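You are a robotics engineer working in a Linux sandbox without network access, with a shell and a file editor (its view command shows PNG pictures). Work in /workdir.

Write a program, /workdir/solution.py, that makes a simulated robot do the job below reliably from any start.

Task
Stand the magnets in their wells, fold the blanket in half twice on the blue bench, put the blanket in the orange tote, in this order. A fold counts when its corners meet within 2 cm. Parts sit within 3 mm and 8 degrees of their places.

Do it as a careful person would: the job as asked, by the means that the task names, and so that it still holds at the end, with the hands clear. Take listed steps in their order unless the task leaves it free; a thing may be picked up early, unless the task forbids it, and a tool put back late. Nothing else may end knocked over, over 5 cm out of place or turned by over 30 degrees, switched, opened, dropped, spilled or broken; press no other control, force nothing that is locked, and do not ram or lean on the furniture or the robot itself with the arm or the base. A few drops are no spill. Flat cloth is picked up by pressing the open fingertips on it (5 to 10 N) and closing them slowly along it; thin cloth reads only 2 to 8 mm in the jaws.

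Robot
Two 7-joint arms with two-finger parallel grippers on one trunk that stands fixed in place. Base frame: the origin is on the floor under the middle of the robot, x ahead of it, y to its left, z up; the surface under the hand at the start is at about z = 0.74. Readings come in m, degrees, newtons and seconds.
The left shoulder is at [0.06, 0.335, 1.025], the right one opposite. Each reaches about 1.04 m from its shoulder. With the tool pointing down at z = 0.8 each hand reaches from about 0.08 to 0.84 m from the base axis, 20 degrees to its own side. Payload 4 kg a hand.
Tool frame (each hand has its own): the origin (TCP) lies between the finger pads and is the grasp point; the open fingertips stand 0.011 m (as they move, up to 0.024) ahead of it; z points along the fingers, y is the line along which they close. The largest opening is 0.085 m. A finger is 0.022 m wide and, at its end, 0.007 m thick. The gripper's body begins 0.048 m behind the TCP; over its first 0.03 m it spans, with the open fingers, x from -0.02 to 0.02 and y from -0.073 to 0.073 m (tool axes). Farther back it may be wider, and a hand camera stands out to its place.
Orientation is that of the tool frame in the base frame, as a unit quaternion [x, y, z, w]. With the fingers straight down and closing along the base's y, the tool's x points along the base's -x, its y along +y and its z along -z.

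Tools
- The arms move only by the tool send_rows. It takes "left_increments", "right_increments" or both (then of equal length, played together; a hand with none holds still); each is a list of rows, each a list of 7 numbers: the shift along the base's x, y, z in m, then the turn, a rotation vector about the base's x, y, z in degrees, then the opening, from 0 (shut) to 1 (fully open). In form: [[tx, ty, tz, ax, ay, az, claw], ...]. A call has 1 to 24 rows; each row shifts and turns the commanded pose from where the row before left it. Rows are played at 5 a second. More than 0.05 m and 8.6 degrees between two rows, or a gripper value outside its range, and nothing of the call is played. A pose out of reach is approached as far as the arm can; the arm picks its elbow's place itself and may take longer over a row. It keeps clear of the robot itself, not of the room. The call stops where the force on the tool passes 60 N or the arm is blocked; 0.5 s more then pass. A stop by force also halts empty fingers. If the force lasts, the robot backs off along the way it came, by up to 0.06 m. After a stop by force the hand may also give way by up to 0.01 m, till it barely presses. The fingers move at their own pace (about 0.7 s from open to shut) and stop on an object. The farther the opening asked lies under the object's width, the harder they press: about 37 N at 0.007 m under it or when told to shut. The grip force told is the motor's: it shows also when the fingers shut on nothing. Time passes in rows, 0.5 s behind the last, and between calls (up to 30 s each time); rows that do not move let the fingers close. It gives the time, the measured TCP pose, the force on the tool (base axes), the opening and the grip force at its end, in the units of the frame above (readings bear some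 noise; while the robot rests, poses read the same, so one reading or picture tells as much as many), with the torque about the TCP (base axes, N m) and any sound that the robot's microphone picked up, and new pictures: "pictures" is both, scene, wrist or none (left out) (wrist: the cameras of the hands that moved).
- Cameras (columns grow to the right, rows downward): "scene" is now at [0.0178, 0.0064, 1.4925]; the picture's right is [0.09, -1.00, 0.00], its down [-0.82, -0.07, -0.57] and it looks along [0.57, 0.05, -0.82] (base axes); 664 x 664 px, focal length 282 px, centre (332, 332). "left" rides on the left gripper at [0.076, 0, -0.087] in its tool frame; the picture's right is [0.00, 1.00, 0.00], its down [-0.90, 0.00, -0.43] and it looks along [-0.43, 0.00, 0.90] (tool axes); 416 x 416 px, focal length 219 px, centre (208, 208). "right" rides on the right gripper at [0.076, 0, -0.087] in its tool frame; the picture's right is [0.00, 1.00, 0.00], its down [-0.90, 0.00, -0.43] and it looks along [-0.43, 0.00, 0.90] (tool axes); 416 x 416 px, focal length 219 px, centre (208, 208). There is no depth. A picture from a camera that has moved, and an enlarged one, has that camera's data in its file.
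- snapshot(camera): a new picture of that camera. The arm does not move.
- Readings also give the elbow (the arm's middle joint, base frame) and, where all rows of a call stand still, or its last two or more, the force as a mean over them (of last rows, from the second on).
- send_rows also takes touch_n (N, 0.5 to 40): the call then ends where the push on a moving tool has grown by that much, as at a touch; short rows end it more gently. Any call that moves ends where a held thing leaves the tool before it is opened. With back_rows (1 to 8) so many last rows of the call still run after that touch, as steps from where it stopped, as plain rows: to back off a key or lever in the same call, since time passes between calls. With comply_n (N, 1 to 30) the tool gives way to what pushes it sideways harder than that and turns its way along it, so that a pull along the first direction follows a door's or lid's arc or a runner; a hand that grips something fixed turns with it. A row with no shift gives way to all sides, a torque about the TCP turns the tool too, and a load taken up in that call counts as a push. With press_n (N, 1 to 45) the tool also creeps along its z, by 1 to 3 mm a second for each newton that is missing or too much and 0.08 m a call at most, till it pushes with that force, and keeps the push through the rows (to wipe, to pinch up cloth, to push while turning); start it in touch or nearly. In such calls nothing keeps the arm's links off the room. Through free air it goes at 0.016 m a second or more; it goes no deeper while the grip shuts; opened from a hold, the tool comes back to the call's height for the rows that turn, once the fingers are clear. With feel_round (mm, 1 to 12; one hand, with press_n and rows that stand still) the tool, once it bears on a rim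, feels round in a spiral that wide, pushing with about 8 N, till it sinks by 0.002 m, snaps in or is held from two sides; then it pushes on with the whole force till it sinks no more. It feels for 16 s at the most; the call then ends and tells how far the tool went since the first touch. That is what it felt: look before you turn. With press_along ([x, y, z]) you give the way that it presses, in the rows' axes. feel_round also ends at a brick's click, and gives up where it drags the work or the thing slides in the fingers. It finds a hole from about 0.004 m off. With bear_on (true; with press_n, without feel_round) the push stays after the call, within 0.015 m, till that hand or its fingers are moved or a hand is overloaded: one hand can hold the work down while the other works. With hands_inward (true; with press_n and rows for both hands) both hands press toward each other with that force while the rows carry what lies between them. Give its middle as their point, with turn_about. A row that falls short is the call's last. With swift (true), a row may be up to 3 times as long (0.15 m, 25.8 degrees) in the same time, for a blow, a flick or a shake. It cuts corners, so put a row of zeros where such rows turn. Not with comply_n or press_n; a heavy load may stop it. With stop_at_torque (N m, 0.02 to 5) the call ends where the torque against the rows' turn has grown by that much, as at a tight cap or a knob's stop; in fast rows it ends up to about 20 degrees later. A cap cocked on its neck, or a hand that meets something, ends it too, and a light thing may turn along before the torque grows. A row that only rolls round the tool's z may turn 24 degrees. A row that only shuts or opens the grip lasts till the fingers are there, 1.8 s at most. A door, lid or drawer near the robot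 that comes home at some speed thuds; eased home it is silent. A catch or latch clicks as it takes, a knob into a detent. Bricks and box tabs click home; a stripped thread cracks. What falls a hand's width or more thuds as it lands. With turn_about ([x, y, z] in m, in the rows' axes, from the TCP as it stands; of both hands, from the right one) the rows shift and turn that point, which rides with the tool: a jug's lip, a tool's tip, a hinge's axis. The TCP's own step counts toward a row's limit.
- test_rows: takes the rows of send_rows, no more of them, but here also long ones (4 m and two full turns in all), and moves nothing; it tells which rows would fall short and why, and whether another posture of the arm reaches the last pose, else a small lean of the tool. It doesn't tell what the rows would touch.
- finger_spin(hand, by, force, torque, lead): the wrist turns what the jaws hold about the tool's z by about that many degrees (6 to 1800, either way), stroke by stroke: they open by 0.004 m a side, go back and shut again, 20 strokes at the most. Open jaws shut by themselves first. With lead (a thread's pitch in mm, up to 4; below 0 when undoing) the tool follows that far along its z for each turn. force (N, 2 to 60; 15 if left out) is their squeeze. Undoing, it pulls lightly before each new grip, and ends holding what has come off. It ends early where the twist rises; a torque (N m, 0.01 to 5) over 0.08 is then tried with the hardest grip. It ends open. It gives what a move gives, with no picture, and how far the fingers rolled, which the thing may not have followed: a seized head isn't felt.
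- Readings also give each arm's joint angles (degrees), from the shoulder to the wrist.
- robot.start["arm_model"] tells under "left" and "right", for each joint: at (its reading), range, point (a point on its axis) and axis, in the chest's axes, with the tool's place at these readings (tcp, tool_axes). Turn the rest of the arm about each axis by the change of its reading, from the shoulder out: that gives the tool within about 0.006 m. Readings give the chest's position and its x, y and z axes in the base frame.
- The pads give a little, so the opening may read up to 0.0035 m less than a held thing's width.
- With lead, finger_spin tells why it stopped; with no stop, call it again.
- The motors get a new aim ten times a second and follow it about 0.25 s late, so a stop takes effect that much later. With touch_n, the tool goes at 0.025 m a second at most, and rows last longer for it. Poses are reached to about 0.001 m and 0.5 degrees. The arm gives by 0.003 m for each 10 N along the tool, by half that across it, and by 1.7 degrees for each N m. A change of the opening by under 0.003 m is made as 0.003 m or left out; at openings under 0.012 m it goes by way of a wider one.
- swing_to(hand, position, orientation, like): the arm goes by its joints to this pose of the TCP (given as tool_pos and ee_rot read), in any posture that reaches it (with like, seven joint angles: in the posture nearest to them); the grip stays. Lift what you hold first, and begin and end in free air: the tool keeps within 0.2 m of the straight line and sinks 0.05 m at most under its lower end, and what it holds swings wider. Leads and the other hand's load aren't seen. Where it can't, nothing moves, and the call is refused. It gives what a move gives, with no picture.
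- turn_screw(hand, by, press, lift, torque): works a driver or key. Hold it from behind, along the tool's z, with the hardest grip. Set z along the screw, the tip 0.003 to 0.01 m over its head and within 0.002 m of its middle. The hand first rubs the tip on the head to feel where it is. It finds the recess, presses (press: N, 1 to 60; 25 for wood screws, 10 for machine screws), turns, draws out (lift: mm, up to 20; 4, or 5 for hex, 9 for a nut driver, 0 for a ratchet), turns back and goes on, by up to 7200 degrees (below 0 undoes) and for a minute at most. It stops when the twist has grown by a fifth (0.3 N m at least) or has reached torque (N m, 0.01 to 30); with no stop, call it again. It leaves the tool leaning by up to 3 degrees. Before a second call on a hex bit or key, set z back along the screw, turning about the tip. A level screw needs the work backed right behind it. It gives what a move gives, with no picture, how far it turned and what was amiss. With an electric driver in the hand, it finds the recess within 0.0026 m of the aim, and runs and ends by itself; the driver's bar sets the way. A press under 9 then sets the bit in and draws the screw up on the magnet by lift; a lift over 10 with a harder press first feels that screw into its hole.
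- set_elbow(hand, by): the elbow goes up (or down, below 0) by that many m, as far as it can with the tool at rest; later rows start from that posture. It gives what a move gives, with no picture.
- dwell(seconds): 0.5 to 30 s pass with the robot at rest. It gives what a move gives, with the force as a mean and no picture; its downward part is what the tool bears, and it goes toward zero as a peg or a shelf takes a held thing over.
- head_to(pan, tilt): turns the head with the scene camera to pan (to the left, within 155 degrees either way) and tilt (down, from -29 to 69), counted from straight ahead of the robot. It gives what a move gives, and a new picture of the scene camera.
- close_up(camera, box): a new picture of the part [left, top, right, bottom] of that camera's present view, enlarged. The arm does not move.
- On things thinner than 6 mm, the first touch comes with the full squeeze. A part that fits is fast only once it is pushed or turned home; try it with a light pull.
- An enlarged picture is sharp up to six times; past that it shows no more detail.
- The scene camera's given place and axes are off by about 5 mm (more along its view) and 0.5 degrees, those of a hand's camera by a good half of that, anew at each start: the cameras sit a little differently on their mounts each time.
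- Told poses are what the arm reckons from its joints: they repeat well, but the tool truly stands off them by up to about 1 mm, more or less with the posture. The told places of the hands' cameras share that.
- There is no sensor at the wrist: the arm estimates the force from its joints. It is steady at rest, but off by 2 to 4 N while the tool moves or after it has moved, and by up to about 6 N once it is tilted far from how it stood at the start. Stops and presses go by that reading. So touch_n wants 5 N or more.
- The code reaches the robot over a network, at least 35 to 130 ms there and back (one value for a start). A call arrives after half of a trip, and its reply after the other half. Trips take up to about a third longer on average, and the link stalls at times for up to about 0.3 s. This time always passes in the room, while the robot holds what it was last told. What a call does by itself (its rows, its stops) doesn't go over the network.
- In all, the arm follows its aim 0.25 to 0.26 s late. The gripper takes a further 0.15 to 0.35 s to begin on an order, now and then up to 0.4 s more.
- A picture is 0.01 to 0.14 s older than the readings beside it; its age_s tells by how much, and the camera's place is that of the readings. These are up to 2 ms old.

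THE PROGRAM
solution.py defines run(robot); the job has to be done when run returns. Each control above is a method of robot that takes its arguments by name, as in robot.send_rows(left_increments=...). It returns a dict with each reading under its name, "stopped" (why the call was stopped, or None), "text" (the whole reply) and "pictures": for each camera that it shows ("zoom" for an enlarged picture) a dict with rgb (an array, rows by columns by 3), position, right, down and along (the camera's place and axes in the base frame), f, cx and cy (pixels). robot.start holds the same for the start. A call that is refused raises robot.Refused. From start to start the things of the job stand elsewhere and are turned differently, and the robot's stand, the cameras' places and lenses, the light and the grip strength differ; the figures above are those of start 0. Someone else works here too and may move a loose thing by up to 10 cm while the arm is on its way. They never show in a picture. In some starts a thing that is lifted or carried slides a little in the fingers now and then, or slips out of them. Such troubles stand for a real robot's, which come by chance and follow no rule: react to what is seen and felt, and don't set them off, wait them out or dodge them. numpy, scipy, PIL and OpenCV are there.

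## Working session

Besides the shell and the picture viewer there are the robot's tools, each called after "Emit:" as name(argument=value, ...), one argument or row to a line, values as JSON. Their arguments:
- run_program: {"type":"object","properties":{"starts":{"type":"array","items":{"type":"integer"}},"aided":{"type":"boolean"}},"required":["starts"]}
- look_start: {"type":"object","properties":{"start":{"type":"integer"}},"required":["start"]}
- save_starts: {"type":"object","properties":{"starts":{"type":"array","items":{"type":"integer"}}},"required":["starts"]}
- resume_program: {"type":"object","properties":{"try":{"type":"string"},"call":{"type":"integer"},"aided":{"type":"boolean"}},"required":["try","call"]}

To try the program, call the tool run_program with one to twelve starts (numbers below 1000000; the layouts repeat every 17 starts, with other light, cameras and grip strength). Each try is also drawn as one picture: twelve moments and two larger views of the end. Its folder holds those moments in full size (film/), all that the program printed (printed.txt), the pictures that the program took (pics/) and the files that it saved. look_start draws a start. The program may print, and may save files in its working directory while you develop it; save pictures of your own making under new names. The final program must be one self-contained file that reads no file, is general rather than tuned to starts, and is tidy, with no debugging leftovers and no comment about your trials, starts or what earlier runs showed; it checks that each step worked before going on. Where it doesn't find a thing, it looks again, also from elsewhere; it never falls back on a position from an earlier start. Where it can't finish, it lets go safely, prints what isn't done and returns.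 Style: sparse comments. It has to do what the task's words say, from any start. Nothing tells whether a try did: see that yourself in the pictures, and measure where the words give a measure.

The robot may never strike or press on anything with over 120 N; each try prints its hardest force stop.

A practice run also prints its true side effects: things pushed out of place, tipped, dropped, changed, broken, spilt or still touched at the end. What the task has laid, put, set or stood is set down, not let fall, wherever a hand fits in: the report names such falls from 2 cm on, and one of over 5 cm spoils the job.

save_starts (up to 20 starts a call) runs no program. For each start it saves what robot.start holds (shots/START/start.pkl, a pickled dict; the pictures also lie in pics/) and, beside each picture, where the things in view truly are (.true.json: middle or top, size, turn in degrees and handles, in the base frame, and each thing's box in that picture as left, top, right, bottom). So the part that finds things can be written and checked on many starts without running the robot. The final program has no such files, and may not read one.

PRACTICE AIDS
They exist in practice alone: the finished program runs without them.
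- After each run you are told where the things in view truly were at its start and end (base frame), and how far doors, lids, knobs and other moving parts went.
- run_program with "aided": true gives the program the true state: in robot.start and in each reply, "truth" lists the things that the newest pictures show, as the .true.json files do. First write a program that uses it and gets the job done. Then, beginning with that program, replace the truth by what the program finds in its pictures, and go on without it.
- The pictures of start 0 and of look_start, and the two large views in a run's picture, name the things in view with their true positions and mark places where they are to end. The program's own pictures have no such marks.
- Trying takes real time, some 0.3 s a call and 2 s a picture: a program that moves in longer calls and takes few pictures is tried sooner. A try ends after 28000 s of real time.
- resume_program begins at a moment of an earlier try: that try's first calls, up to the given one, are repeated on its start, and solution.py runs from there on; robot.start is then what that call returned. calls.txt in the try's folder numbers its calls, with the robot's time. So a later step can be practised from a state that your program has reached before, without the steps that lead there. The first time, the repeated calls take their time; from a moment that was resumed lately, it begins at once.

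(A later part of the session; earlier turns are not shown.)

```bash
cd /workdir && sed -n 670,991p dev/cloth.py
```

```text
            except Setback:
                print('SETBACK', _tb.format_exc().splitlines()[-1], self.arms.now['time'])
                if not any(map(self.arms.holds, HANDS)):
                    raise
            holder = holder if self.arms.holds(holder) else OTHER[holder]
        raise Setback('could not get hold of an edge')

    def spread(self, grips, stations, whereabouts, extra):
        """Takes the blanket by an edge and draws it out flat; if one hand loses it aloft, goes on from the other."""
        arms = self.arms
        arms.reach({h: moved(q, 0.07 * UP) for h, q in grips.items()})
        inward = unit(at(self.whereabouts.mean(0) - (grips['left'] + grips['right'])[:3] / 2, 0))
        self.gather({h: moved(q, extra * inward) for h, q in grips.items()}, 0.044 + extra)
        try:
            self.take_along(stations)
        except Setback:
            holders = [h for h in HANDS if arms.holds(h) and arms.tip(h)[2] > TOP + 0.1]
            if len(holders) != 1:
                raise
            self.lay_roughly(*holders)
        else:
            self.lay_down(stations, whereabouts)

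    def find(self):
        """The outline of the whole blanket."""
        for size in (0.5, 0.6, 0.6):
            try:
                outline = self.inspect(self.whereabouts)
            except Setback:
                self.expect(survey_bench(self.arms, self.bench.tote).heap, size)
                continue
            centre, sides, turn = cv2.minAreaRect(outline.rim[:, :2].astype(np.float32))
            hidden = (~outline.view.unscreened(outline.rim)).mean()
            print('found', hidden, sides)
            self.whereabouts = Frame(np.r_[centre, TOP], turn).box(*(np.array(sides) + 0.06 + 0.3 * hidden))
            if hidden < 0.1 + 2 * (size - 0.5):
                return outline
        raise Setback('got no clear view of the blanket')

    def flat_corners(self, outline):
        """The corners, those of the surer end first, if the blanket lies flat; else None.

        The end that trailed last is sure. The other may then be tucked in, for it drops open when it hangs.
        """
        _, sides, turn = cv2.minAreaRect(outline.rim[:, :2].astype(np.float32))
        f = Frame(np.tile(outline.centre, (2, 1)), turn + 90 * (sides[0] < sides[1]) + np.array([0, 180]))
        if abs(np.sort(sides) - (SHORT, LONG)).max() > 0.065:
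            return None
        corners, strays = outline.corners(f.az[self.layout.astride(f, SHORT)[1].argmin()])
        trailed = abs(f.ahead[0] @ self.drawn) > 0.8
        doubts = corners[0] @ self.drawn if trailed else [outline.roughness(*corners[:, end]) for end in (0, 1)]
        corners = corners[:, np.argsort(doubts)]
        lengths, widths = norm(corners[:, 0] - corners[:, 1]) - LONG, norm(corners[0] - corners[1]) - SHORT
        blunt = norm(outline.rim - corners[..., None, :]).min(-1) * outline.view.unscreened(corners)
        print('size', 1000 * lengths, 1000 * widths, 1000 * strays, 1000 * blunt.ravel(), [outline.roughness(*corners[:, end]) for end in (0, 1)], corners[..., :2].ravel())
        if (lengths.max() > 0.015 or lengths.min() < (-0.065 if trailed else -0.012) or (abs(widths) > (0.012, 0.025)).any()
                or blunt[:, 0].max() > 0.009 or strays[2:].max() > 0.005):
            return None
        corners[:, 1] = corners[:, 0] + LONG * unit(corners[:, 1] - corners[:, 0])
        return corners

    def spreads(self, outline):
        """Plans for drawing the blanket out again, best first; not by the edge that was held last, which may hide a tuck."""
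        plans = [(blemish, self.layout.plan_spread(ends, *size)) for blemish, ends, *size in outline.hems()
                 if line(*ends).ahead @ self.drawn > -0.7]
        return [plan[1:] for _, plan in sorted(plans, key=lambda p: p[0] + p[1][0] / 15) if plan[0] < 40]

    def unfold(self, afresh):
        """Works on the blanket, by how it looks, until it lies flat; gives its corners."""
        spreads = failures = 0
        while failures < 12:
            try:
                outline = self.find()
                with contextlib.suppress(Setback):
                    corners = self.flat_corners(outline)
                    if corners is not None and not afresh:
                        return corners
                if self.late():
                    break
                afresh = False
                plans = self.spreads(outline) if spreads < 5 else []
                if len(plans) > failures // 2:
                    spreads, self.free_corner = spreads + 1, None
                    self.spread(*plans[failures // 2], 0.008 * (failures % 2))
                    print('STAGE spread', self.arms.now['time'])
                else:
                    spreads = 0
                    self.lay_roughly(self.take_any(outline, 0.008 * (failures % 3)))
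                    print('STAGE rough', self.arms.now['time'])
                failures = 0
            except Setback:
                print('SETBACK', _tb.format_exc().splitlines()[-1], self.arms.now['time'])
                failures += 1
                self.put_down()
        raise Setback('could not lay the blanket flat')

    # Folding

    def inspect(self, points, z=TOP + 0.002):
        return Outline(self.arms.overlook(points), self.bench, points.mean(0), z=z)

    def measure(self, f, length, width, z=TOP + 0.002):
        """The corners of the piece, which must lie flat and be of the given size."""
        self.whereabouts = f.box(length + 0.08, width + 0.08)
        self.free_corner = f(-length / 2, -SIDE[self.layout.scooper] * width / 2)
        corners = self.inspect(self.whereabouts, z).corners(f.az)[0]
        lengths, widths = norm(corners[:, 0] - corners[:, 1]) - length, norm(corners[0] - corners[1]) - width
        print('size', 1000 * lengths, 1000 * widths, corners[..., :2].ravel())
        if max(abs(lengths).max(), abs(widths).max()) > 0.03:
            raise Setback('the blanket does not lie as it should')
        return corners

    def refine(self, corners):
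        """Corrects each side's corners by how the hand over that side sees the surer end."""
        f, width = midline(corners)
        options = {h: choices(h, q[:3] + 0.2 * UP, q[3], q[4], (-20, 40)) for h, q in self.layout.astride(f, width)[0].items()}
        reply = self.arms.reach(self.layout.pair(options)[0], 'wrist')
        for h, side in zip(HANDS, corners):
            with contextlib.suppress(Setback):
                outline = Outline(self.arms.look(h, reply), self.bench, f.origin, 0.35)
                shift = outline.edge(Frame(side[0], f.az), -SIDE[h] * np.array([0.02, 0.11]), 0.015)[0].origin - side[0]
                print('refine', h, round(1000 * shift @ f.ahead, 1))
                side += shift

    def take_along(self, stations):
        """Lifts the pinched line, so that the plies hang together, and lays them down through the stations."""
        grips = {h: self.arms.pose(h) for h in HANDS}
        if not self.lift(*HANDS):
            raise Setback('could not pinch the crease')
        self.follow(self.layout.track(line(*(at(grips[h][:3], TOP) for h in HANDS)), grips, stations))

    def fold_once(self, corners):
        """Folds the long way, by the crease; gives the place of the folded piece."""
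        with contextlib.suppress(Setback):
            self.refine(corners)
        f, width = midline(corners)
        f = f.shifted(-0.001).turned(-SIDE[self.layout.scooper] * SKEW)
        grips = self.layout.astride(f, width)[0]
        stations, half = self.layout.plan_half(f)
        if max(apart(self.arms.tip(h), grips[h][:3]) for h in HANDS) > 0.05:
            self.arms.reach({h: moved(q, 0.07 * UP) for h, q in grips.items()})
        self.gather(grips, 0.042)
        self.take_along(stations)
        self.sweep_off(HANDS, 0.03 * half.ahead)
        return half

    def take_side(self, flap):
        """Lifts the crease's end with one hand, and slides the other along the raised side edge to the loose corners."""
        arms, holder, scooper = self.arms, flap.holder, flap.scooper
        grip = flap.grip(holder, -0.009, 0.035)[0]
        low, raised, eased, out = (flap.pose(*p, grip[4] / 2 + lean, bank) for *p, lean, bank in (
            (-0.022, 0.055, 0.06, 15, 10), (-0.05, 0.052, 0.1, 25, 20), (-0.036, 0.052, 0.075, 18, 20), (-0.028, 0.052, 0.04, 12, 15)))
        watch = flap.pose(-flap.length - 0.02, -0.02, 0.11, 10, -25)
        arms.reach({holder: moved(grip, 0.07 * UP), scooper: watch})
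        self.gather({holder: grip}, 0.062, drift=0.022 * flap.inward)
        if not self.lift(holder):
            raise Setback('could not pinch the crease')
        arms.go(holder, low, raised, step=0.02, close=True)
        corner = Outline(arms.look(scooper), self.bench, flap(-flap.length, 0), 0.1).corner(-flap.f.ahead - flap.inward)[0]
        ahead, inward = (corner - flap.f.origin) @ flap.f.ahead, (corner - flap.f.origin) @ flap.inward
        print('found', corner, ahead + flap.length, inward)
        if max(abs(ahead + flap.length), abs(inward)) > 0.04:
            raise Setback('lost sight of the loose corners')
        *beside, under = (flap.scoop(-0.105, *p, 12, 40, 0.06) for p in ((-0.06, 0.08), (-0.04, 0.036), (-0.03, 0.016), (0.03, 0.014)))
        arms.go(scooper, *beside, step=0.03, openings={scooper: 0.06}, close=True)
        if arms.go(scooper, under, step=0.012, close=True, touch_n=10)['stopped']:
            raise Setback('the finger did not get under the edge')
        along = dict(step=0.012, ease=False, close=True)
        arms.glide({holder: [eased], scooper: [flap.scoop(-0.15, 0.025, 0.016, 10, 25, 0.045)]}, openings={scooper: 0.045}, **along)
        end = (ahead + 0.006, inward + DEPTH + 0.007, 0.014, 5, 0)
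        arms.glide({holder: [out], scooper: [flap.scoop(*end, 0.025)]}, openings={scooper: 0.025}, **along)
        arms.go(scooper, flap.scoop(*end, 0), step=0.005, ease=False, rest=3, openings={scooper: 0}, close=True)
        print('pinch', arms.gap(holder), arms.gap(scooper), arms.tip(scooper))
        if min(map(arms.gap, HANDS)) < TWO_PLIES:
            raise Setback('did not get both corners')

    def smooth(self, flap):
        """Opens the scooper, and runs the finger that was under the edge along that, so that it falls outward."""
        arms, hand = self.arms, flap.scooper
        q, path = arms.pose(hand), []
        for ahead, inward, up in ((OVERHANG - flap.length, 0.03, 0), (0.05 - flap.length, 0.03, 0), (-0.11, 0.026, 0),
                                  (-0.035, 0.024, 0), (-0.025, 0.035, 0.05)):
            p = easiest(hand, flap(ahead, SHORT - DEPTH + inward, 0.012 + up), flap.f.az, 20, (0, 40), roll=30)[0]
            path.append(moved(p, (0.00018 * abs(p[4]) + 0.0004 * abs(p[5])) * UP))
        with contextlib.suppress(Setback):
            arms.go(hand, moved(q, 0.002 * UP - 0.02 * flap.sense * axes(q)[1]), step=0.005, ease=False, openings={hand: 0.04})
        with contextlib.suppress(Setback):
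            arms.go(hand, *path, step=0.018, ease=False)

    def leave(self, flap):
        """Lets the edge go where it was."""
        arms = self.arms
        arms.grip([flap.scooper], 0.04)
        arms.go(flap.scooper, *(moved(arms.pose(flap.scooper), up * UP - 0.06 * flap.inward) for up in (0.03, 0.14)), close=True)
        if arms.holds(flap.holder):
            arms.go(flap.holder, flap.pose(-0.02, 0.045, 0.02, arms.pose(flap.holder)[4] / 2, 0), step=0.02)
            self.sweep_off([flap.holder], -0.05 * flap.inward, 0.03)
        arms.rise(flap.holder)

    def through(self, track, **options):
        track = [self.layout.pair(choice)[0] for choice in track]
        reply = self.arms.glide({h: [p[h] for p in track] for h in HANDS}, close=True, **options)
        print('follow', [self.arms.gap(h) for h in HANDS])
        self.check_hold()
        return reply

    def turn_over(self, flap):
        """Carries the side edge across and sets it on the other, as the hands' cameras show that; gives the packet's place."""
        arms, drag = self.arms, self.layout.plan_drag(flap)[0]
        self.whereabouts = Frame(flap(-LONG / 4, SHORT / 2 - drag / 2), flap.f.az).box(0.35, 0.45 + drag)
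        reply = self.through(flap.carrying(drag), step=0.025, pictures='wrist')
        far, near = (Outline(arms.look(h, reply), self.bench, flap(-0.1, SHORT - drag), 0.25).corner(flap.inward + s * flap.f.ahead)[0]
                     for h, s in ((flap.holder, 1), (flap.scooper, -1)))
        print('found', far, near, norm(far - near) - flap.length, drag)
        if abs(norm(far - near) - flap.length) > 0.02:
            raise Setback('lost sight of the lower corners')
        flap = Flap(Frame(far, heading(far - near)), flap.scooper, norm(far - near)).shifted(SHORT)
        self.through(flap.landing(), step=0.02)
        self.sweep_off([flap.holder], 0.09 * flap.inward, 0.012, -0.008)
        arms.go(flap.holder, arms.rest_pose(flap.holder), close=True)
        self.smooth(flap)
        arms.rise(flap.scooper, z=TOP + 0.12)
        return Frame(flap(-flap.length / 2, 0.75 * SHORT), flap.f.az)

    def edge_of(self, corners):
        far, near = corners[HANDS.index(self.layout.scooper)]
        return Flap(Frame(far, heading(far - near)), self.layout.scooper, norm(far - near))

    def fold_again(self, half):
        """Turns the half on the tote's side over onto the other; gives the packet's place."""
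        for _ in range(3):
            flap = self.edge_of(self.measure(half, LONG / 2, SHORT))
            try:
                self.take_side(flap)
            except Setback:
                print('SETBACK', _tb.format_exc().splitlines()[-1], self.arms.now['time'])
                self.leave(flap)
            else:
                return self.turn_over(flap)
        raise Setback('could not take up the side edge')

    def check_packet(self, f, z=TOP + 0.005):
        """The corners of the twice folded blanket, and how far its own four lie apart."""
        corners = self.measure(f, LONG / 2, PACKET, z)
        crease, loose = corners[::SIDE[self.layout.scooper]]
        tips = []
        for tip, other, inner in zip(loose, loose[::-1], crease):
            tip, ways = at(tip, z), (unit(other - tip), unit(inner - tip))
            view = self.arms.overlook(Frame(tip + 0.01 * sum(ways), f.az).box(0.09, 0.09))
            tips.append(ply_tips(self.arms.enlarge(view, Frame(tip + 0.035 * sum(ways), f.az).box(0.13, 0.13)), tip, ways))
        far, near = (norm(t - t[:, None]).max() for t in tips)
        # The bottom ply may lie hidden, but with the top ply it makes up the blanket's width.
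        hidden = 2 * (norm(loose[1] - crease[1]) - PACKET) - (tips[1][0, 1] - tips[1][:, 1].min())
        print('found', 'stagger far %.1f near %.1f hidden %.1f' % (1000 * far, 1000 * near, 1000 * hidden), (1000 * np.array(tips)).round(1).tolist())
        miss = max(near, hidden - 0.002, far - 0.01)
        if miss > np.interp(self.arms.now['time'], (STRICT, PATIENCE), (MEET - 0.0015, 1.6 * MEET)):
            raise Setback('the corners do not meet')
        return corners, miss

    def take_packet(self, flap):
        """Lifts the last crease by its far end, and takes its middle between the scooper's fingers."""
        arms, holder, scooper = self.arms, flap.holder, flap.scooper
        grip = flap.grip(holder, -0.014, 0.039)[0]
        raised, eased = (flap.pose(*p, grip[4] / 2 + lean, 15) for *p, lean in ((-0.028, 0.072, 0.07, 20), (-0.012, 0.06, 0.05, 15)))
        above, *under = (flap.scoop(-0.115, *p, 10, 20, 0.06) for p in ((-0.06, 0.12), (-0.03, 0.04), (-0.005, 0.014), (0.06, 0.013)))
        arms.reach({holder: moved(grip, 0.07 * UP), scooper: above})
        self.gather({holder: grip}, 0.062, 0.016, 0.02 * flap.inward)
        if not self.lift(holder):
            raise Setback('could not pinch the folded blanket')
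        arms.glide({holder: [raised], scooper: [above]}, step=0.02, openings={scooper: 0.06}, close=True)
        arms.go(scooper, *under, step=0.02, close=True)
        deep, back = ((-flap.length / 2, *p, 10, 0) for p in ((0.06, 0.026), (0.042, 0.032)))
        slowly = dict(step=0.006, ease=False, close=True)
        arms.glide({holder: [eased], scooper: [flap.scoop(*deep, 0.045)]}, openings={scooper: 0.045}, **slowly)
        arms.grip([holder], 0.06)
        arms.go(holder, moved(eased, 0.1 * UP), arms.rest_pose(holder), close=True)
        arms.go(scooper, flap.scoop(*back, 0.045), **slowly)  # draws the bottom ply taut again
        arms.go(scooper, flap.scoop(*back, 0), rest=4, openings={scooper: 0}, **slowly)
        print('pinch', arms.gap(holder), arms.gap(scooper), arms.tip(scooper))
        if arms.gap(scooper) < FOUR_PLIES:
            raise Setback('could not take up the folded blanket')

    def put_away(self, packet):
        """Draws the packet by its crease over the tote's rim; gives how far its corners then lie apart."""
        arms, hand = self.arms, self.layout.scooper
        self.bench.tote = survey_tote(arms, self.bench.tote)[0]
        for _ in range(3):
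            flap = self.edge_of(self.check_packet(packet)[0])
            try:
                self.take_packet(flap)
                break
            except Setback:
                print('SETBACK', _tb.format_exc().splitlines()[-1], self.arms.now['time'])
                self.leave(flap)
        self.check_hold(hand)
        place = self.place()
        bed = Flap(Frame(place(0, SIDE[hand] * PACKET / 2), place.az), hand)
        self.whereabouts = Frame((packet.origin + place.origin) / 2, packet.az).box(0.4, 0.55)
        arms.go(hand, flap.pose(-flap.length / 2, 0.015, 0.085, 10, -50), *(bed.pose(0, *p, 10, bank) for *p, bank in (
            (0.23, 0.09, -50), (0.14, 0.085, -50), (0.068, 0.05, -42), (0.048, 0.022, -38))), step=0.02)
        print('follow', [self.arms.gap(h) for h in HANDS])
        self.check_hold(hand)
        arms.go(hand, bed.pose(0, 0.04, 0.026, 10, -35), step=0.003, ease=False, openings={hand: 0.04})
        arms.go(hand, bed.pose(0, 0.012, 0.05, 10, -30), bed.pose(0, 0, 0.12, 10, -10), step=0.015)
        return self.check_packet(place, TOP + FLOOR + 0.002)[1]

    def fold_and_store(self):
        """Folds the blanket and lays it in the tote, starting over when a step fails; gives how far its corners lie apart."""
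        for attempt in itertools.count():
            corners = self.unfold(attempt > 0)
            print('STAGE flat', self.arms.now['time'])
            try:
                half = self.fold_once(corners)
                print('STAGE half', self.arms.now['time'])
                packet = self.fold_again(half)
                print('STAGE quarter', self.arms.now['time'])
                return self.put_away(packet)
            except Setback:
                print('SETBACK', _tb.format_exc().splitlines()[-1], self.arms.now['time'])
                self.put_down()
                if self.late():
                    raise
```

Emit:
run_program(
  starts=[101,102,103,104,105,106,107,108,109,110,111,112],
  aided=true,
)

```text
start 101: the program ran to its end; ended at 721 s after 294 calls; force stops 0; side effects: spark blanket is still touched; picture: runs/093_start101/film.png
truly, at the start (base frame, m): magnet middle [0.413, -0.438, 0.757], turned 119.0 degrees; magnet middle [0.351, -0.422, 0.757], turned 11.0 degrees; magnet middle [0.474, -0.419, 0.757], turned -83.0 degrees; magnet middle [0.609, -0.43, 0.757], turned 2.0 degrees; magnet middle [0.792, -0.368, 0.757], turned -143.0 degrees; blanket middle [0.621, 0.12, 0.76], its own corners [[0.466, 0.145, 0.741], [0.594, 0.082, 0.741], [0.685, 0.194, 0.741], [0.687, 0.049, 0.741]], 21% lying open; blue bench top [0.625, 0.234, 0.74], turned 90.0 degrees; orange tote top [0.548, -0.265, 0.744], turned -90.0 degrees; tote middle [0.52, -0.265, 0.756], turned -90.0 degrees; spool washer middle [0.56, -0.585, 0.745], turned -90.0 degrees; small wire spool middle [0.45, -0.628, 0.769], turned -90.0 degrees; brake disc middle [0.56, -0.66, 0.745], turned -90.0 degrees; brake spring middle [0.61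, -0.725, 0.75], turned -90.0 degrees
truly, at the end (base frame, m): magnet middle [0.375, -0.306, 0.761], turned 134.0 degrees; magnet middle [0.375, -0.219, 0.761], turned 26.0 degrees; magnet middle [0.374, -0.174, 0.761], turned -84.0 degrees; magnet middle [0.374, -0.262, 0.761], turned 33.0 degrees; magnet middle [0.374, -0.35, 0.761], turned 127.0 degrees; blanket middle [0.536, 0.139, 0.911], its own corners [[0.546, 0.349, 0.95], [0.521, 0.223, 0.757], [0.505, -0.155, 0.973], [0.518, 0.081, 0.747]], 15% lying open; blue bench top [0.625, 0.234, 0.74], turned 90.0 degrees; orange tote top [0.547, -0.264, 0.744], turned -90.0 degrees; firebrick liner middle [0.64, 0.474, 0.803], turned -90.0 degrees; tote middle [0.52, -0.263, 0.756], turned -90.0 degrees; firebrick liner middle [0.64, 0.526, 0.803], turned -90.0 degrees; flue top middle [0.5, 0.497, 0.75], turned -90.0 degrees; liner comb middle [0.64, 0.5, 0.752], turned -90.0 degrees; fire grate middle [0.38, 0.5, 0.752], turned 0.0 degrees; burner foot plate middle [0.525, 0.675, 0.746], turned -90.0 degrees

start 102: the program ran to its end; ended at 609 s after 239 calls; force stops 0; side effects: none; picture: runs/093_start102/film.png
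truly, at the start (base frame, m): magnet middle [0.465, -0.28, 0.757], turned -68.0 degrees; magnet middle [0.524, -0.27, 0.757], turned -90.0 degrees; magnet middle [0.585, -0.274, 0.757], turned -85.0 degrees; magnet middle [0.642, -0.288, 0.757], turned -78.0 degrees; magnet middle [0.853, -0.201, 0.757], turned 141.0 degrees; blanket middle [0.613, 0.373, 0.76], its own corners [[0.459, 0.328, 0.741], [0.579, 0.301, 0.741], [0.656, 0.431, 0.741], [0.667, 0.32, 0.741]], 25% lying open; orange tote top [0.648, -0.115, 0.744], turned -90.0 degrees; tote middle [0.62, -0.115, 0.756], turned -90.0 degrees; small wire spool middle [0.55, -0.478, 0.769], turned -90.0 degrees; spool washer middle [0.66, -0.435, 0.745], turned -90.0 degrees
truly, at the end (base frame, m): magnet middle [0.474, -0.112, 0.761], turned -67.0 degrees; magnet middle [0.474, -0.025, 0.761], turned -105.0 degrees; magnet middle [0.474, -0.069, 0.761], turned -85.0 degrees; magnet middle [0.472, -0.201, 0.761], turned -79.0 degrees; magnet middle [0.473, -0.159, 0.761], turned -144.0 degrees; blanket middle [0.652, -0.097, 0.748], its own corners [[0.537, -0.012, 0.747], [0.542, -0.009, 0.748], [0.541, -0.013, 0.752], [0.537, -0.013, 0.745]], 26% lying open; blue bench top [0.725, 0.384, 0.74], turned 90.0 degrees; orange tote top [0.647, -0.114, 0.744], turned -90.0 degrees; fire grate middle [0.48, 0.65, 0.752], turned 0.0 degrees; small wire spool middle [0.55, -0.478, 0.769], turned -90.0 degrees; flue top middle [0.6, 0.647, 0.75], turned -90.0 degrees; spool washer middle [0.66, -0.435, 0.745], turned -90.0 degrees; tote middle [0.619, -0.114, 0.756], turned -90.0 degrees; firebrick liner middle [0.74, 0.624, 0.803], turned -90.0 degrees; firebrick liner middle [0.74, 0.676, 0.803], turned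 -90.0 degrees; brake disc middle [0.66, -0.51, 0.745], turned -90.0 degrees

start 103: the program ran to its end; ended at 720 s after 289 calls; force stops 0; side effects: spark blanket is still touched; picture: runs/093_start103/film.png
truly, at the start (base frame, m): magnet middle [0.575, -0.422, 0.757], turned 58.0 degrees; magnet middle [0.352, -0.42, 0.757], turned 84.0 degrees; magnet middle [0.464, -0.437, 0.757], turned -59.0 degrees; magnet middle [0.646, -0.451, 0.757], turned -143.0 degrees; magnet middle [0.78, -0.303, 0.757], turned -150.0 degrees; blanket middle [0.621, 0.149, 0.76], its own corners [[0.463, 0.176, 0.741], [0.582, 0.106, 0.741], [0.682, 0.225, 0.746], [0.626, 0.102, 0.741]], 23% lying open; blue bench top [0.625, 0.234, 0.74], turned 90.0 degrees; orange tote top [0.548, -0.265, 0.744], turned -90.0 degrees; small wire spool middle [0.45, -0.628, 0.769], turned -90.0 degrees; spool washer middle [0.56, -0.585, 0.745], turned -90.0 degrees; brake disc middle [0.56, -0.66, 0.745], turned -90.0 degrees; brake spring middle [0.61, -0.725, 0.75], turned -90.0 degrees; tote middle [0.52, -0.265, 0.756], turned -90.0 degrees; wing nut middle [0.61, -0.795, 0.75], turned -90.0 degrees; feeder base middle [0.47, -0.86, 0.82], turned -90.0 degrees
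truly, at the end (base frame, m): magnet middle [0.375, -0.218, 0.761], turned 79.0 degrees; magnet middle [0.374, -0.174, 0.761], turned 99.0 degrees; magnet middle [0.375, -0.262, 0.761], turned -1.0 degrees; magnet middle [0.374, -0.306, 0.761], turned 157.0 degrees; magnet middle [0.373, -0.349, 0.761], turned 117.0 degrees; blanket middle [0.524, 0.157, 0.744], its own corners [[0.435, 0.35, 0.741], [0.402, 0.006, 0.747], [0.414, -0.023, 0.741], [0.425, 0.332, 0.741]], 48% lying open; blue bench top [0.625, 0.234, 0.74], turned 90.0 degrees; orange tote top [0.547, -0.263, 0.744], turned -90.0 degrees; flue top middle [0.5, 0.497, 0.75], turned -90.0 degrees; fire grate middle [0.38, 0.5, 0.752], turned 0.0 degrees; firebrick liner middle [0.64, 0.474, 0.803], turned -90.0 degrees; liner comb middle [0.64, 0.5, 0.752], turned -90.0 degrees; firebrick liner middle [0.64, 0.526, 0.803], turned -90.0 degrees; tote middle [0.52, -0.263, 0.756], turned -90.0 degrees; burner foot plate middle [0.525, 0.675, 0.746], turned -90.0 degrees; spool washer middle [0.56, -0.585, 0.745], turned -90.0 degrees

start 104: the program ran to its end; ended at 724 s after 284 calls; force stops 0; side effects: spark blanket is still touched; picture: runs/093_start104/film.png
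truly, at the start (base frame, m): magnet middle [0.494, -0.23, 0.757], turned -92.0 degrees; magnet middle [0.55, -0.253, 0.757], turned 2.0 degrees; magnet middle [0.622, -0.236, 0.757], turned -80.0 degrees; magnet middle [0.886, -0.148, 0.757], turned -121.0 degrees; magnet middle [0.778, -0.253, 0.757], turned -119.0 degrees; blanket middle [0.64, 0.321, 0.765], its own corners [[0.501, 0.353, 0.741], [0.606, 0.287, 0.741], [0.72, 0.382, 0.741], [0.679, 0.27, 0.756]], 19% lying open; blue bench top [0.725, 0.434, 0.74], turned 90.0 degrees; orange tote top [0.648, -0.065, 0.744], turned -90.0 degrees; tote middle [0.62, -0.065, 0.756], turned -90.0 degrees; small wire spool middle [0.55, -0.428, 0.769], turned -90.0 degrees; spool washer middle [0.66, -0.385, 0.745], turned -90.0 degrees; brake disc middle [0.66, -0.46, 0.745], turned -90.0 degrees
truly, at the end (base frame, m): magnet middle [0.475, 0.025, 0.761], turned -27.0 degrees; magnet middle [0.473, -0.107, 0.761], turned -13.0 degrees; magnet middle [0.474, -0.02, 0.761], turned -95.0 degrees; magnet middle [0.473, -0.151, 0.761], turned -46.0 degrees; magnet middle [0.474, -0.064, 0.761], turned -120.0 degrees; blanket middle [0.515, 0.558, 0.822], its own corners [[0.499, 0.311, 0.741], [0.506, 0.482, 0.741], [0.495, 0.661, 0.994], [0.49, 0.651, 0.808]], 33% lying open; blue bench top [0.725, 0.434, 0.74], turned 90.0 degrees; orange tote top [0.647, -0.064, 0.744], turned -90.0 degrees; fire grate middle [0.48, 0.7, 0.752], turned 0.0 degrees; flue top middle [0.6, 0.697, 0.75], turned -90.0 degrees; firebrick liner middle [0.74, 0.674, 0.803], turned -90.0 degrees; firebrick liner middle [0.74, 0.726, 0.803], turned -90.0 degrees; liner comb middle [0.74, 0.7, 0.752], turned -90.0 degrees; burner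 foot plate middle [0.625, 0.875, 0.746], turned -90.0 degrees; tote middle [0.619, -0.064, 0.756], turned -90.0 degrees

start 105: the program ran to its end; ended at 722 s after 296 calls; force stops 0; side effects: spark blanket is still touched; picture: runs/093_start105/film.png
truly, at the start (base frame, m): magnet middle [0.471, -0.334, 0.757], turned -115.0 degrees; magnet middle [0.526, -0.323, 0.757], turned -81.0 degrees; magnet middle [0.625, -0.342, 0.757], turned -108.0 degrees; magnet middle [0.689, -0.344, 0.757], turned -30.0 degrees; magnet middle [0.783, -0.338, 0.757], turned -167.0 degrees; blanket middle [0.68, 0.36, 0.762], its own corners [[0.526, 0.327, 0.741], [0.646, 0.288, 0.741], [0.743, 0.435, 0.741], [0.685, 0.331, 0.774]], 24% lying open; blue bench top [0.725, 0.334, 0.74], turned 90.0 degrees; orange tote top [0.648, -0.165, 0.744], turned -90.0 degrees; tote middle [0.62, -0.165, 0.756], turned -90.0 degrees; small wire spool middle [0.55, -0.528, 0.769], turned -90.0 degrees; spool washer middle [0.66, -0.485, 0.745], turned -90.0 degrees; brake disc middle [0.66, -0.56, 0.745], turned -90.0 degrees
truly, at the end (base frame, m): magnet middle [0.474, -0.077, 0.761], turned -100.0 degrees; magnet middle [0.474, -0.253, 0.761], turned -97.0 degrees; magnet middle [0.474, -0.164, 0.761], turned -108.0 degrees; magnet middle [0.473, -0.209, 0.761], turned -30.0 degrees; magnet middle [0.474, -0.12, 0.761], turned -167.0 degrees; blanket middle [0.685, 0.25, 0.765], its own corners [[0.564, 0.359, 0.741], [0.677, 0.447, 0.829], [0.515, 0.129, 0.75], [0.691, 0.02, 0.741]], 42% lying open; blue bench top [0.725, 0.334, 0.74], turned 90.0 degrees; orange tote top [0.647, -0.165, 0.744], turned -90.0 degrees; firebrick liner middle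 [0.74, 0.574, 0.803], turned -90.0 degrees; liner comb middle [0.74, 0.6, 0.752], turned -90.0 degrees; firebrick liner middle [0.74, 0.626, 0.803], turned -90.0 degrees; flue top middle [0.6, 0.597, 0.75], turned -90.0 degrees; fire grate middle [0.48, 0.6, 0.752], turned 0.0 degrees; burner foot plate middle [0.625, 0.775, 0.746], turned -90.0 degrees; leaflet middle [0.923, 0.775, 0.873], turned -90.0 degrees; tote middle [0.62, -0.165, 0.756], turned -90.0 degrees

start 106: the program ran to its end; ended at 721 s after 299 calls; force stops 0; side effects: spark blanket is still touched; picture: runs/093_start106/film.png
truly, at the start (base frame, m): magnet middle [0.118, -0.632, 0.757], turned -135.0 degrees; magnet middle [0.089, -0.683, 0.757], turned 15.0 degrees; magnet middle [0.174, -0.711, 0.757], turned -128.0 degrees; magnet middle [0.056, -0.618, 0.757], turned 143.0 degrees; magnet middle [0.293, -0.823, 0.757], turned 54.0 degrees; blanket middle [0.622, -0.399, 0.764], its own corners [[0.52, -0.291, 0.741], [0.562, -0.413, 0.741], [0.712, -0.373, 0.751], [0.617, -0.429, 0.775]], 20% lying open; blue bench top [0.749, -0.347, 0.74], turned 45.0 degrees; orange tote top [0.341, -0.645, 0.744], turned -135.0 degrees; small wire spool middle [0.015, -0.833, 0.769], turned -135.0 degrees; spool washer middle [0.124, -0.88, 0.745], turned -135.0 degrees; brake disc middle [0.071, -0.933, 0.745], turned -135.0 degrees; brake spring middle [0.06, -1.015, 0.75], turned -135.0 degrees; wing nut middle [0.01, -1.064, 0.75], turned -135.0 degrees; feeder base middle [-0.135, -1.011, 0.82], turned -135.0 degrees; fire grate middle [0.764, 0.014, 0.752], turned -45.0 degrees; tote middle [0.322, -0.626, 0.756], turned -135.0 degrees
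truly, at the end (base frame, m): magnet middle [0.283, -0.46, 0.761], turned -58.0 degrees; magnet middle [0.158, -0.584, 0.761], turned 60.0 degrees; magnet middle [0.22, -0.523, 0.761], turned -98.0 degrees; magnet middle [0.188, -0.554, 0.761], turned -172.0 degrees; magnet middle [0.251, -0.491, 0.761], turned 24.0 degrees; blanket middle [0.468, -0.438, 0.815], its own corners [[0.551, -0.273, 0.75], [0.48, -0.398, 0.741], [0.342, -0.524, 1.017], [0.417, -0.474, 0.749]], 21% lying open; blue bench top [0.749, -0.347, 0.74], turned 45.0 degrees; orange tote top [0.341, -0.644, 0.744], turned -135.0 degrees; tote middle [0.322, -0.625, 0.756], turned -135.0 degrees; fire grate middle [0.764, 0.014, 0.752], turned -45.0 degrees; flue top middle [0.846, -0.073, 0.75], turned -135.0 degrees; firebrick liner middle [0.929, -0.188, 0.803], turned -135.0 degrees; liner comb middle [0.947, -0.17, 0.752], turned -135.0 degrees; firebrick liner middle [0.966, -0.152, 0.803], turned -135.0 degrees

start 107: the program ran to its end; ended at 721 s after 312 calls; force stops 0; side effects: spark blanket is still touched; picture: runs/093_start107/film.png
truly, at the start (base frame, m): magnet middle [0.425, -0.43, 0.757], turned -90.0 degrees; magnet middle [0.477, -0.434, 0.757], turned -71.0 degrees; magnet middle [0.64, -0.44, 0.757], turned 102.0 degrees; magnet middle [0.377, -0.431, 0.757], turned 89.0 degrees; magnet middle [0.888, -0.389, 0.757], turned -118.0 degrees; blanket middle [0.578, 0.116, 0.764], its own corners [[0.439, 0.112, 0.741], [0.537, 0.081, 0.741], [0.62, 0.202, 0.741], [0.702, 0.179, 0.768]], 20% lying open; blue bench top [0.675, 0.234, 0.74], turned 90.0 degrees; orange tote top [0.598, -0.265, 0.744], turned -90.0 degrees; tote middle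 [0.57, -0.265, 0.756], turned -90.0 degrees; small wire spool middle [0.5, -0.628, 0.769], turned -90.0 degrees
truly, at the end (base frame, m): magnet middle [0.425, -0.354, 0.761], turned -57.0 degrees; magnet middle [0.423, -0.223, 0.761], turned -57.0 degrees; magnet middle [0.424, -0.267, 0.761], turned 116.0 degrees; magnet middle [0.425, -0.178, 0.761], turned 103.0 degrees; magnet middle [0.424, -0.31, 0.761], turned 113.0 degrees; blanket middle [0.528, 0.19, 0.761], its own corners [[0.42, 0.262, 0.741], [0.433, 0.232, 0.746], [0.417, 0.265, 0.748], [0.419, 0.256, 0.743]], 19% lying open; blue bench top [0.675, 0.234, 0.74], turned 90.0 degrees; orange tote top [0.597, -0.265, 0.744], turned -90.0 degrees; firebrick liner middle [0.69, 0.474, 0.803], turned -90.0 degrees; flue top middle [0.55, 0.497, 0.75], turned -90.0 degrees; liner comb middle [0.69, 0.5, 0.752], turned -90.0 degrees; fire grate middle [0.43, 0.5, 0.752], turned 0.0 degrees; firebrick liner middle [0.69, 0.526, 0.803], turned -90.0 degrees; tote middle [0.57, -0.266, 0.756], turned -90.0 degrees

start 108: the program ran to its end; ended at 723 s after 283 calls; force stops 0; side effects: none; picture: runs/093_start108/film.png
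truly, at the start (base frame, m): magnet middle [0.456, -0.239, 0.757], turned -86.0 degrees; magnet middle [0.549, -0.239, 0.757], turned -95.0 degrees; magnet middle [0.609, -0.225, 0.757], turned -97.0 degrees; magnet middle [0.67, -0.221, 0.757], turned 63.0 degrees; magnet middle [0.821, -0.234, 0.757], turned -64.0 degrees; blanket middle [0.614, 0.404, 0.763], its own corners [[0.464, 0.393, 0.741], [0.587, 0.348, 0.741], [0.677, 0.476, 0.741], [0.613, 0.394, 0.769]], 24% lying open; orange tote top [0.648, -0.065, 0.744], turned -90.0 degrees; small wire spool middle [0.55, -0.428, 0.769], turned -90.0 degrees; tote middle [0.62, -0.065, 0.756], turned -90.0 degrees; spool washer middle [0.66, -0.385, 0.745], turned -90.0 degrees; brake disc middle [0.66, -0.46, 0.745], turned -90.0 degrees; brake spring middle [0.71, -0.525, 0.75], turned -90.0 degrees
truly, at the end (base frame, m): magnet middle [0.474, -0.108, 0.761], turned -98.0 degrees; magnet middle [0.474, -0.152, 0.761], turned -110.0 degrees; magnet middle [0.474, -0.02, 0.761], turned -112.0 degrees; magnet middle [0.474, 0.025, 0.761], turned 47.0 degrees; magnet middle [0.473, -0.064, 0.761], turned -80.0 degrees; blanket middle [0.633, 0.342, 0.742], its own corners [[0.738, 0.108, 0.751], [0.47, 0.103, 0.741], [0.465, 0.578, 0.741], [0.725, 0.574, 0.744]], 87% lying open; blue bench top [0.725, 0.434, 0.74], turned 90.0 degrees; orange tote top [0.647, -0.064, 0.744], turned -90.0 degrees; small wire spool middle [0.55, -0.428, 0.769], turned -90.0 degrees; spool washer middle [0.66, -0.385, 0.745], turned -90.0 degrees; brake disc middle [0.66, -0.46, 0.745], turned -90.0 degrees; tote middle [0.62, -0.064, 0.756], turned -90.0 degrees; brake spring middle [0.71, -0.525, 0.75], turned -90.0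 degrees

start 109: the program ran to its end; ended at 721 s after 287 calls; force stops 0; side effects: spark blanket is still touched; picture: runs/093_start109/film.png
truly, at the start (base frame, m): magnet middle [0.383, -0.619, 0.757], turned -81.0 degrees; magnet middle [0.45, -0.63, 0.757], turned -93.0 degrees; magnet middle [0.521, -0.64, 0.757], turned -110.0 degrees; magnet middle [0.626, -0.65, 0.757], turned 128.0 degrees; magnet middle [0.79, -0.636, 0.757], turned 82.0 degrees; blanket middle [0.647, -0.033, 0.764], its own corners [[0.502, -0.005, 0.741], [0.597, -0.084, 0.741], [0.716, 0.001, 0.743], [0.658, -0.047, 0.776]], 22% lying open; orange tote top [0.547, -0.465, 0.744], turned -90.0 degrees; tote middle [0.52, -0.465, 0.756], turned -90.0 degrees; spool washer middle [0.56, -0.785, 0.745], turned -90.0 degrees; small wire spool middle [0.45, -0.828, 0.769], turned -90.0 degrees; brake disc middle [0.56, -0.86, 0.745], turned -90.0 degrees; fire grate middle [0.38, 0.3, 0.752], turned 0.0 degrees; flue top middle [0.5, 0.297, 0.75], turned -90.0 degrees; firebrick liner middle [0.64, 0.274, 0.803], turned -90.0 degrees
truly, at the end (base frame, m): magnet middle [0.375, -0.372, 0.761], turned -22.0 degrees; magnet middle [0.374, -0.417, 0.761], turned -64.0 degrees; magnet middle [0.374, -0.46, 0.761], turned -64.0 degrees; magnet middle [0.374, -0.505, 0.761], turned 68.0 degrees; magnet middle [0.373, -0.549, 0.761], turned 7.0 degrees; blanket middle [0.499, -0.059, 0.743], its own corners [[0.653, 0.188, 0.747], [0.321, 0.126, 0.75], [0.334, -0.273, 0.749], [0.684, -0.252, 0.745]], 91% lying open; blue bench top [0.625, 0.034, 0.74], turned 90.0 degrees; tote middle [0.519, -0.463, 0.756], turned -91.0 degrees

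start 110: the program ran to its end; ended at 721 s after 277 calls; force stops 0; side effects: spark blanket is still touched; picture: runs/093_start110/film.png
truly, at the start (base frame, m): magnet middle [0.466, -0.245, 0.757], turned -49.0 degrees; magnet middle [0.56, -0.252, 0.757], turned -161.0 degrees; magnet middle [0.727, -0.239, 0.757], turned -22.0 degrees; magnet middle [0.932, -0.246, 0.757], turned -86.0 degrees; magnet middle [0.658, -0.237, 0.757], turned -147.0 degrees; blanket middle [0.606, 0.395, 0.762], its own corners [[0.47, 0.332, 0.741], [0.601, 0.355, 0.741], [0.602, 0.498, 0.741], [0.636, 0.362, 0.774]], 22% lying open; orange tote top [0.648, -0.065, 0.744], turned -90.0 degrees; small wire spool middle [0.55, -0.428, 0.769], turned -90.0 degrees; tote middle [0.62, -0.065, 0.756], turned -90.0 degrees; spool washer middle [0.66, -0.385, 0.745], turned -90.0 degrees; brake disc middle [0.66, -0.46, 0.745], turned -90.0 degrees
truly, at the end (base frame, m): magnet middle [0.473, -0.064, 0.761], turned -64.0 degrees; magnet middle [0.473, -0.107, 0.761], turned -176.0 degrees; magnet middle [0.474, -0.019, 0.761], turned -37.0 degrees; magnet middle [0.474, -0.151, 0.761], turned 4.0 degrees; magnet middle [0.474, 0.025, 0.761], turned -162.0 degrees; blanket middle [0.628, 0.334, 0.749], its own corners [[0.469, 0.57, 0.743], [0.725, 0.554, 0.77], [0.735, 0.1, 0.764], [0.461, 0.102, 0.746]], 82% lying open; blue bench top [0.725, 0.434, 0.74], turned 90.0 degrees; orange tote top [0.647, -0.064, 0.744], turned -90.0 degrees; firebrick liner middle [0.74, 0.674, 0.803], turned -90.0 degrees; liner comb middle [0.74, 0.7, 0.752], turned -90.0 degrees; firebrick liner middle [0.74, 0.726, 0.803], turned -90.0 degrees; flue top middle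 [0.6, 0.697, 0.75], turned -90.0 degrees; tote middle [0.62, -0.064, 0.756], turned -90.0 degrees; fire grate middle [0.48, 0.7, 0.752], turned 0.0 degrees; burner foot plate middle [0.625, 0.875, 0.746], turned -90.0 degrees; leaflet middle [0.923, 0.875, 0.873], turned -90.0 degrees

start 111: the program ran to its end; ended at 724 s after 281 calls; force stops 0; side effects: spark blanket is still touched; picture: runs/093_start111/film.png
truly, at the start (base frame, m): magnet middle [0.514, -0.681, 0.757], turned -70.0 degrees; magnet middle [0.336, -0.682, 0.757], turned 54.0 degrees; magnet middle [0.782, -0.639, 0.757], turned -75.0 degrees; magnet middle [0.451, -0.679, 0.757], turned 142.0 degrees; magnet middle [0.698, -0.604, 0.757], turned -121.0 degrees; blanket middle [0.542, -0.132, 0.761], its own corners [[0.39, -0.113, 0.741], [0.503, -0.157, 0.741], [0.607, -0.084, 0.741], [0.527, -0.178, 0.744]], 23% lying open; blue bench top [0.575, -0.016, 0.74], turned 90.0 degrees; orange tote top [0.498, -0.515, 0.744], turned -90.0 degrees; tote middle [0.47, -0.515, 0.756], turned -90.0 degrees; spool washer middle [0.51, -0.835, 0.745], turned -90.0 degrees; small wire spool middle [0.4, -0.878, 0.769], turned -90.0 degrees; brake disc middle [0.51, -0.91, 0.745], turned -90.0 degrees; fire grate middle [0.33, 0.25, 0.752], turned 0.0 degrees; firebrick liner middle [0.59, 0.224, 0.803], turned -90.0 degrees
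truly, at the end (base frame, m): magnet middle [0.325, -0.512, 0.761], turned -85.0 degrees; magnet middle [0.324, -0.556, 0.761], turned 99.0 degrees; magnet middle [0.322, -0.601, 0.761], turned -59.0 degrees; magnet middle [0.326, -0.424, 0.761], turned 171.0 degrees; magnet middle [0.325, -0.468, 0.761], turned 149.0 degrees; blanket middle [0.468, -0.158, 0.909], its own corners [[0.46, -0.226, 0.745], [0.448, -0.45, 0.982], [0.472, -0.089, 0.741], [0.438, 0.151, 0.964]], 16% lying open; blue bench top [0.575, -0.016, 0.74], turned 90.0 degrees; orange tote top [0.497, -0.513, 0.744], turned -90.0 degrees; firebrick liner middle [0.59, 0.224, 0.803], turned -90.0 degrees; tote middle [0.47, -0.513, 0.756], turned -90.0 degrees; firebrick liner middle [0.59, 0.276, 0.803], turned -90.0 degrees; flue top middle [0.45, 0.247, 0.75], turned -90.0 degrees; liner comb middle [0.59, 0.25, 0.752], turned -90.0 degrees; fire grate middle [0.33, 0.25, 0.752], turned 0.0 degrees; burner foot plate middle [0.475, 0.425, 0.746], turned -90.0 degrees

start 112: the program ran to its end; ended at 537 s after 225 calls; force stops 0; side effects: none; picture: runs/093_start112/film.png
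truly, at the start (base frame, m): magnet middle [0.455, -0.214, 0.757], turned 89.0 degrees; magnet middle [0.531, -0.234, 0.757], turned -82.0 degrees; magnet middle [0.589, -0.246, 0.757], turned -91.0 degrees; magnet middle [0.684, -0.238, 0.757], turned -6.0 degrees; magnet middle [0.742, -0.23, 0.757], turned 142.0 degrees; blanket middle [0.688, 0.339, 0.76], its own corners [[0.546, 0.28, 0.741], [0.68, 0.298, 0.741], [0.707, 0.421, 0.741], [0.735, 0.265, 0.742]], 24% lying open; blue bench top [0.725, 0.434, 0.74], turned 90.0 degrees; orange tote top [0.648, -0.065, 0.744], turned -90.0 degrees; tote middle [0.62, -0.065, 0.756], turned -90.0 degrees; small wire spool middle [0.55, -0.428, 0.769], turned -90.0 degrees; spool washer middle [0.66, -0.385, 0.745], turned -90.0 degrees; brake disc middle [0.66, -0.46, 0.745], turned -90.0 degrees
truly, at the end (base frame, m): magnet middle [0.474, 0.025, 0.761], turned 29.0 degrees; magnet middle [0.474, -0.063, 0.761], turned -97.0 degrees; magnet middle [0.474, -0.151, 0.761], turned -104.0 degrees; magnet middle [0.474, -0.107, 0.761], turned -14.0 degrees; magnet middle [0.474, -0.019, 0.761], turned 127.0 degrees; blanket middle [0.658, -0.049, 0.749], its own corners [[0.547, 0.033, 0.752], [0.544, 0.027, 0.753], [0.533, 0.027, 0.747], [0.548, 0.03, 0.754]], 26% lying open; blue bench top [0.725, 0.434, 0.74], turned 90.0 degrees; orange tote top [0.647, -0.064, 0.744], turned -90.0 degrees; fire grate middle [0.48, 0.7, 0.752], turned 0.0 degrees; small wire spool middle [0.55, -0.428, 0.769], turned -90.0 degrees; spool washer middle [0.66, -0.385, 0.745], turned -90.0 degrees; flue top middle [0.6, 0.697, 0.75], turned -90.0 degrees; brake disc middle [0.66, -0.46, 0.745], turned -90.0 degrees; tote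 middle [0.62, -0.064, 0.756], turned -90.0 degrees; firebrick liner middle [0.74, 0.674, 0.803], turned -90.0 degrees; firebrick liner middle [0.74, 0.726, 0.803], turned -90.0 degrees
```

```bash
cd /workdir && for s in 101 102 103 104 105 106 107 108 109 110 111 112; do echo "== $s"; grep -E '^## (STAGE|SETBACK|found stagger)' runs/093_start$s/log.txt | cut -c1-170; done
```

```text
== 101
## STAGE magnets 152.2
## STAGE rough 315.9
## STAGE rough 458.4
## STAGE flat 469.4
## STAGE half 507.3
## STAGE quarter 559.0
## found stagger far 18.7 near 5.5 hidden 10.8 [[[14.0, 1.5], [9.5, -3.0], [-1.5, 12.0]], [[1.0, -1.0], [-4.0, -2.0], [-4.5, -1.5]]]
## found stagger far 14.5 near 6.0 hidden 31.6 [[[2.5, 4.5], [2.5, 0.5], [-4.0, 13.5]], [[2.5, 10.0], [2.5, 4.0], [2.0, 5.0]]]
## SETBACK <run_path>.Setback: the corners do not meet 617.5
## SETBACK <run_path>.Setback: could not pick up the blanket 629.5
== 102
## STAGE magnets 152.0
## STAGE rough 344.2
## STAGE spread 381.0
## STAGE spread 432.3
## STAGE flat 437.2
## STAGE half 483.4
## STAGE quarter 539.0
## found stagger far 8.1 near 9.6 hidden 9.6 [[[5.0, 5.5], [-2.0, 1.5], [-2.0, 1.5]], [[1.5, -0.5], [1.0, -2.0], [-3.5, 6.5]]]
## found stagger far 8.1 near 7.1 hidden 14.7 [[[2.5, 9.0], [-0.5, 1.5], [-0.5, 1.5]], [[6.0, 8.0], [5.0, 1.0], [0.0, 5.0]]]
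## STAGE done 604.2
== 103
## STAGE magnets 161.1
## STAGE rough 258.2
## STAGE spread 291.6
## STAGE spread 332.1
## STAGE flat 337.0
## STAGE half 372.7
## SETBACK <run_path>.Setback: did not get both corners 412.3
## SETBACK <run_path>.Setback: the blanket does not lie as it should 433.1
## SETBACK <run_path>.Setback: could not pick up the blanket 446.3
## STAGE rough 546.1
## STAGE spread 578.9
## STAGE spread 622.5
## STAGE flat 627.3
## STAGE half 663.4
## SETBACK <run_path>.Setback: did not get both corners 693.3
## SETBACK <run_path>.Setback: the blanket does not lie as it should 713.5
== 104
## STAGE magnets 184.5
## STAGE rough 286.0
## STAGE spread 333.2
## STAGE flat 337.2
## STAGE half 372.7
## STAGE quarter 426.3
## found stagger far 32.6 near 13.9 hidden 14.8 [[[5.5, 27.0], [2.5, -5.5], [2.5, -5.5]], [[10.5, -5.5], [11.0, -6.0], [0.0, 2.5]]]
## SETBACK <run_path>.Setback: the corners do not meet 437.9
## SETBACK <run_path>.Setback: could not pick up the blanket 451.2
## STAGE rough 548.9
## STAGE rough 684.6
== 105
## STAGE magnets 167.6
## STAGE rough 366.5
## STAGE spread 401.7
## STAGE flat 405.9
## STAGE half 433.2
## STAGE quarter 494.2
## found stagger far 23.6 near 17.2 hidden -10.3 [[[20.5, 6.5], [-1.5, 3.5], [-3.0, 4.0]], [[0.5, 14.5], [3.0, -2.5], [-3.5, 12.0]]]
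## found stagger far 19.6 near 45.9 hidden -3.4 [[[15.5, 10.0], [-3.0, 4.5], [-3.5, 5.0]], [[1.0, 41.5], [20.5, 0.0], [0.5, 39.0]]]
## SETBACK <run_path>.Setback: the corners do not meet 552.0
== 106
## STAGE magnets 192.1
## SETBACK <run_path>.Setback: could not lay the blanket down 284.7
## STAGE rough 366.9
## STAGE rough 475.4
## SETBACK <run_path>.Setback: could not lay the blanket down 617.7
## SETBACK <run_path>.Setback: the blanket slipped out 690.9
== 107
## STAGE magnets 370.4
## STAGE rough 555.1
## STAGE spread 596.4
## STAGE flat 600.0
## STAGE half 633.4
## STAGE quarter 685.0
## found stagger far 17.6 near 17.2 hidden -2.2 [[[14.0, 9.5], [-2.5, 3.5], [-2.5, 3.5]], [[13.0, 14.5], [4.5, -0.5], [4.5, -0.5]]]
== 108
## STAGE magnets 164.9
## STAGE rough 277.8
## STAGE spread 314.1
## STAGE spread 346.9
## STAGE spread 382.6
## STAGE spread 416.6
## STAGE spread 450.0
## STAGE rough 544.6
## STAGE spread 583.3
## STAGE spread 619.2
## STAGE spread 651.6
## STAGE spread 686.1
## STAGE spread 718.5
== 109
## STAGE magnets 152.0
## STAGE rough 283.9
## STAGE spread 317.4
## STAGE spread 364.0
## STAGE flat 368.3
## STAGE half 401.9
## STAGE quarter 454.0
## found stagger far 21.8 near 16.1 hidden -5.7 [[[17.5, 7.5], [18.5, 2.5], [-2.0, 10.0]], [[2.0, 18.0], [4.0, 2.0], [2.5, 3.0]]]
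## SETBACK <run_path>.Setback: an edge of the blanket is not where it should be 506.5
## STAGE rough 702.8
== 110
## STAGE magnets 160.3
## STAGE rough 265.6
## STAGE spread 302.3
## STAGE flat 306.4
## STAGE half 339.9
## SETBACK <run_path>.Setback: did not get both corners 372.4
## SETBACK <run_path>.Setback: the blanket does not lie as it should 392.3
## SETBACK <run_path>.Setback: could not pick up the blanket 409.3
## STAGE rough 508.2
## STAGE rough 611.7
## STAGE spread 650.4
## STAGE spread 690.5
== 111
## STAGE magnets 152.5
## STAGE rough 249.6
## STAGE rough 470.0
## STAGE spread 516.7
## STAGE spread 561.4
## STAGE flat 565.0
## STAGE half 602.5
## STAGE quarter 661.2
## found stagger far 20.7 near 22.1 hidden 3.1 [[[17.0, 8.5], [-3.5, 5.5], [-3.5, 5.5]], [[2.5, 17.5], [16.0, 0.0], [2.5, 16.0]]]
## SETBACK <run_path>.Setback: the corners do not meet 675.0
== 112
## STAGE magnets 164.0
## STAGE rough 347.9
## STAGE spread 386.2
## STAGE flat 390.0
## STAGE half 420.3
## STAGE quarter 473.6
## found stagger far 6.5 near 17.6 hidden 8.5 [[[2.5, 4.5], [2.0, -2.0], [-1.0, 3.0]], [[16.0, 0.0], [10.5, -2.0], [-1.0, 4.5]]]
## found stagger far 21.8 near 17.0 hidden 11.2 [[[3.5, 22.0], [15.0, 3.5], [1.5, 20.5]], [[14.0, 7.0], [12.0, 1.5], [-3.0, 7.0]]]
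## STAGE done 530.5
```

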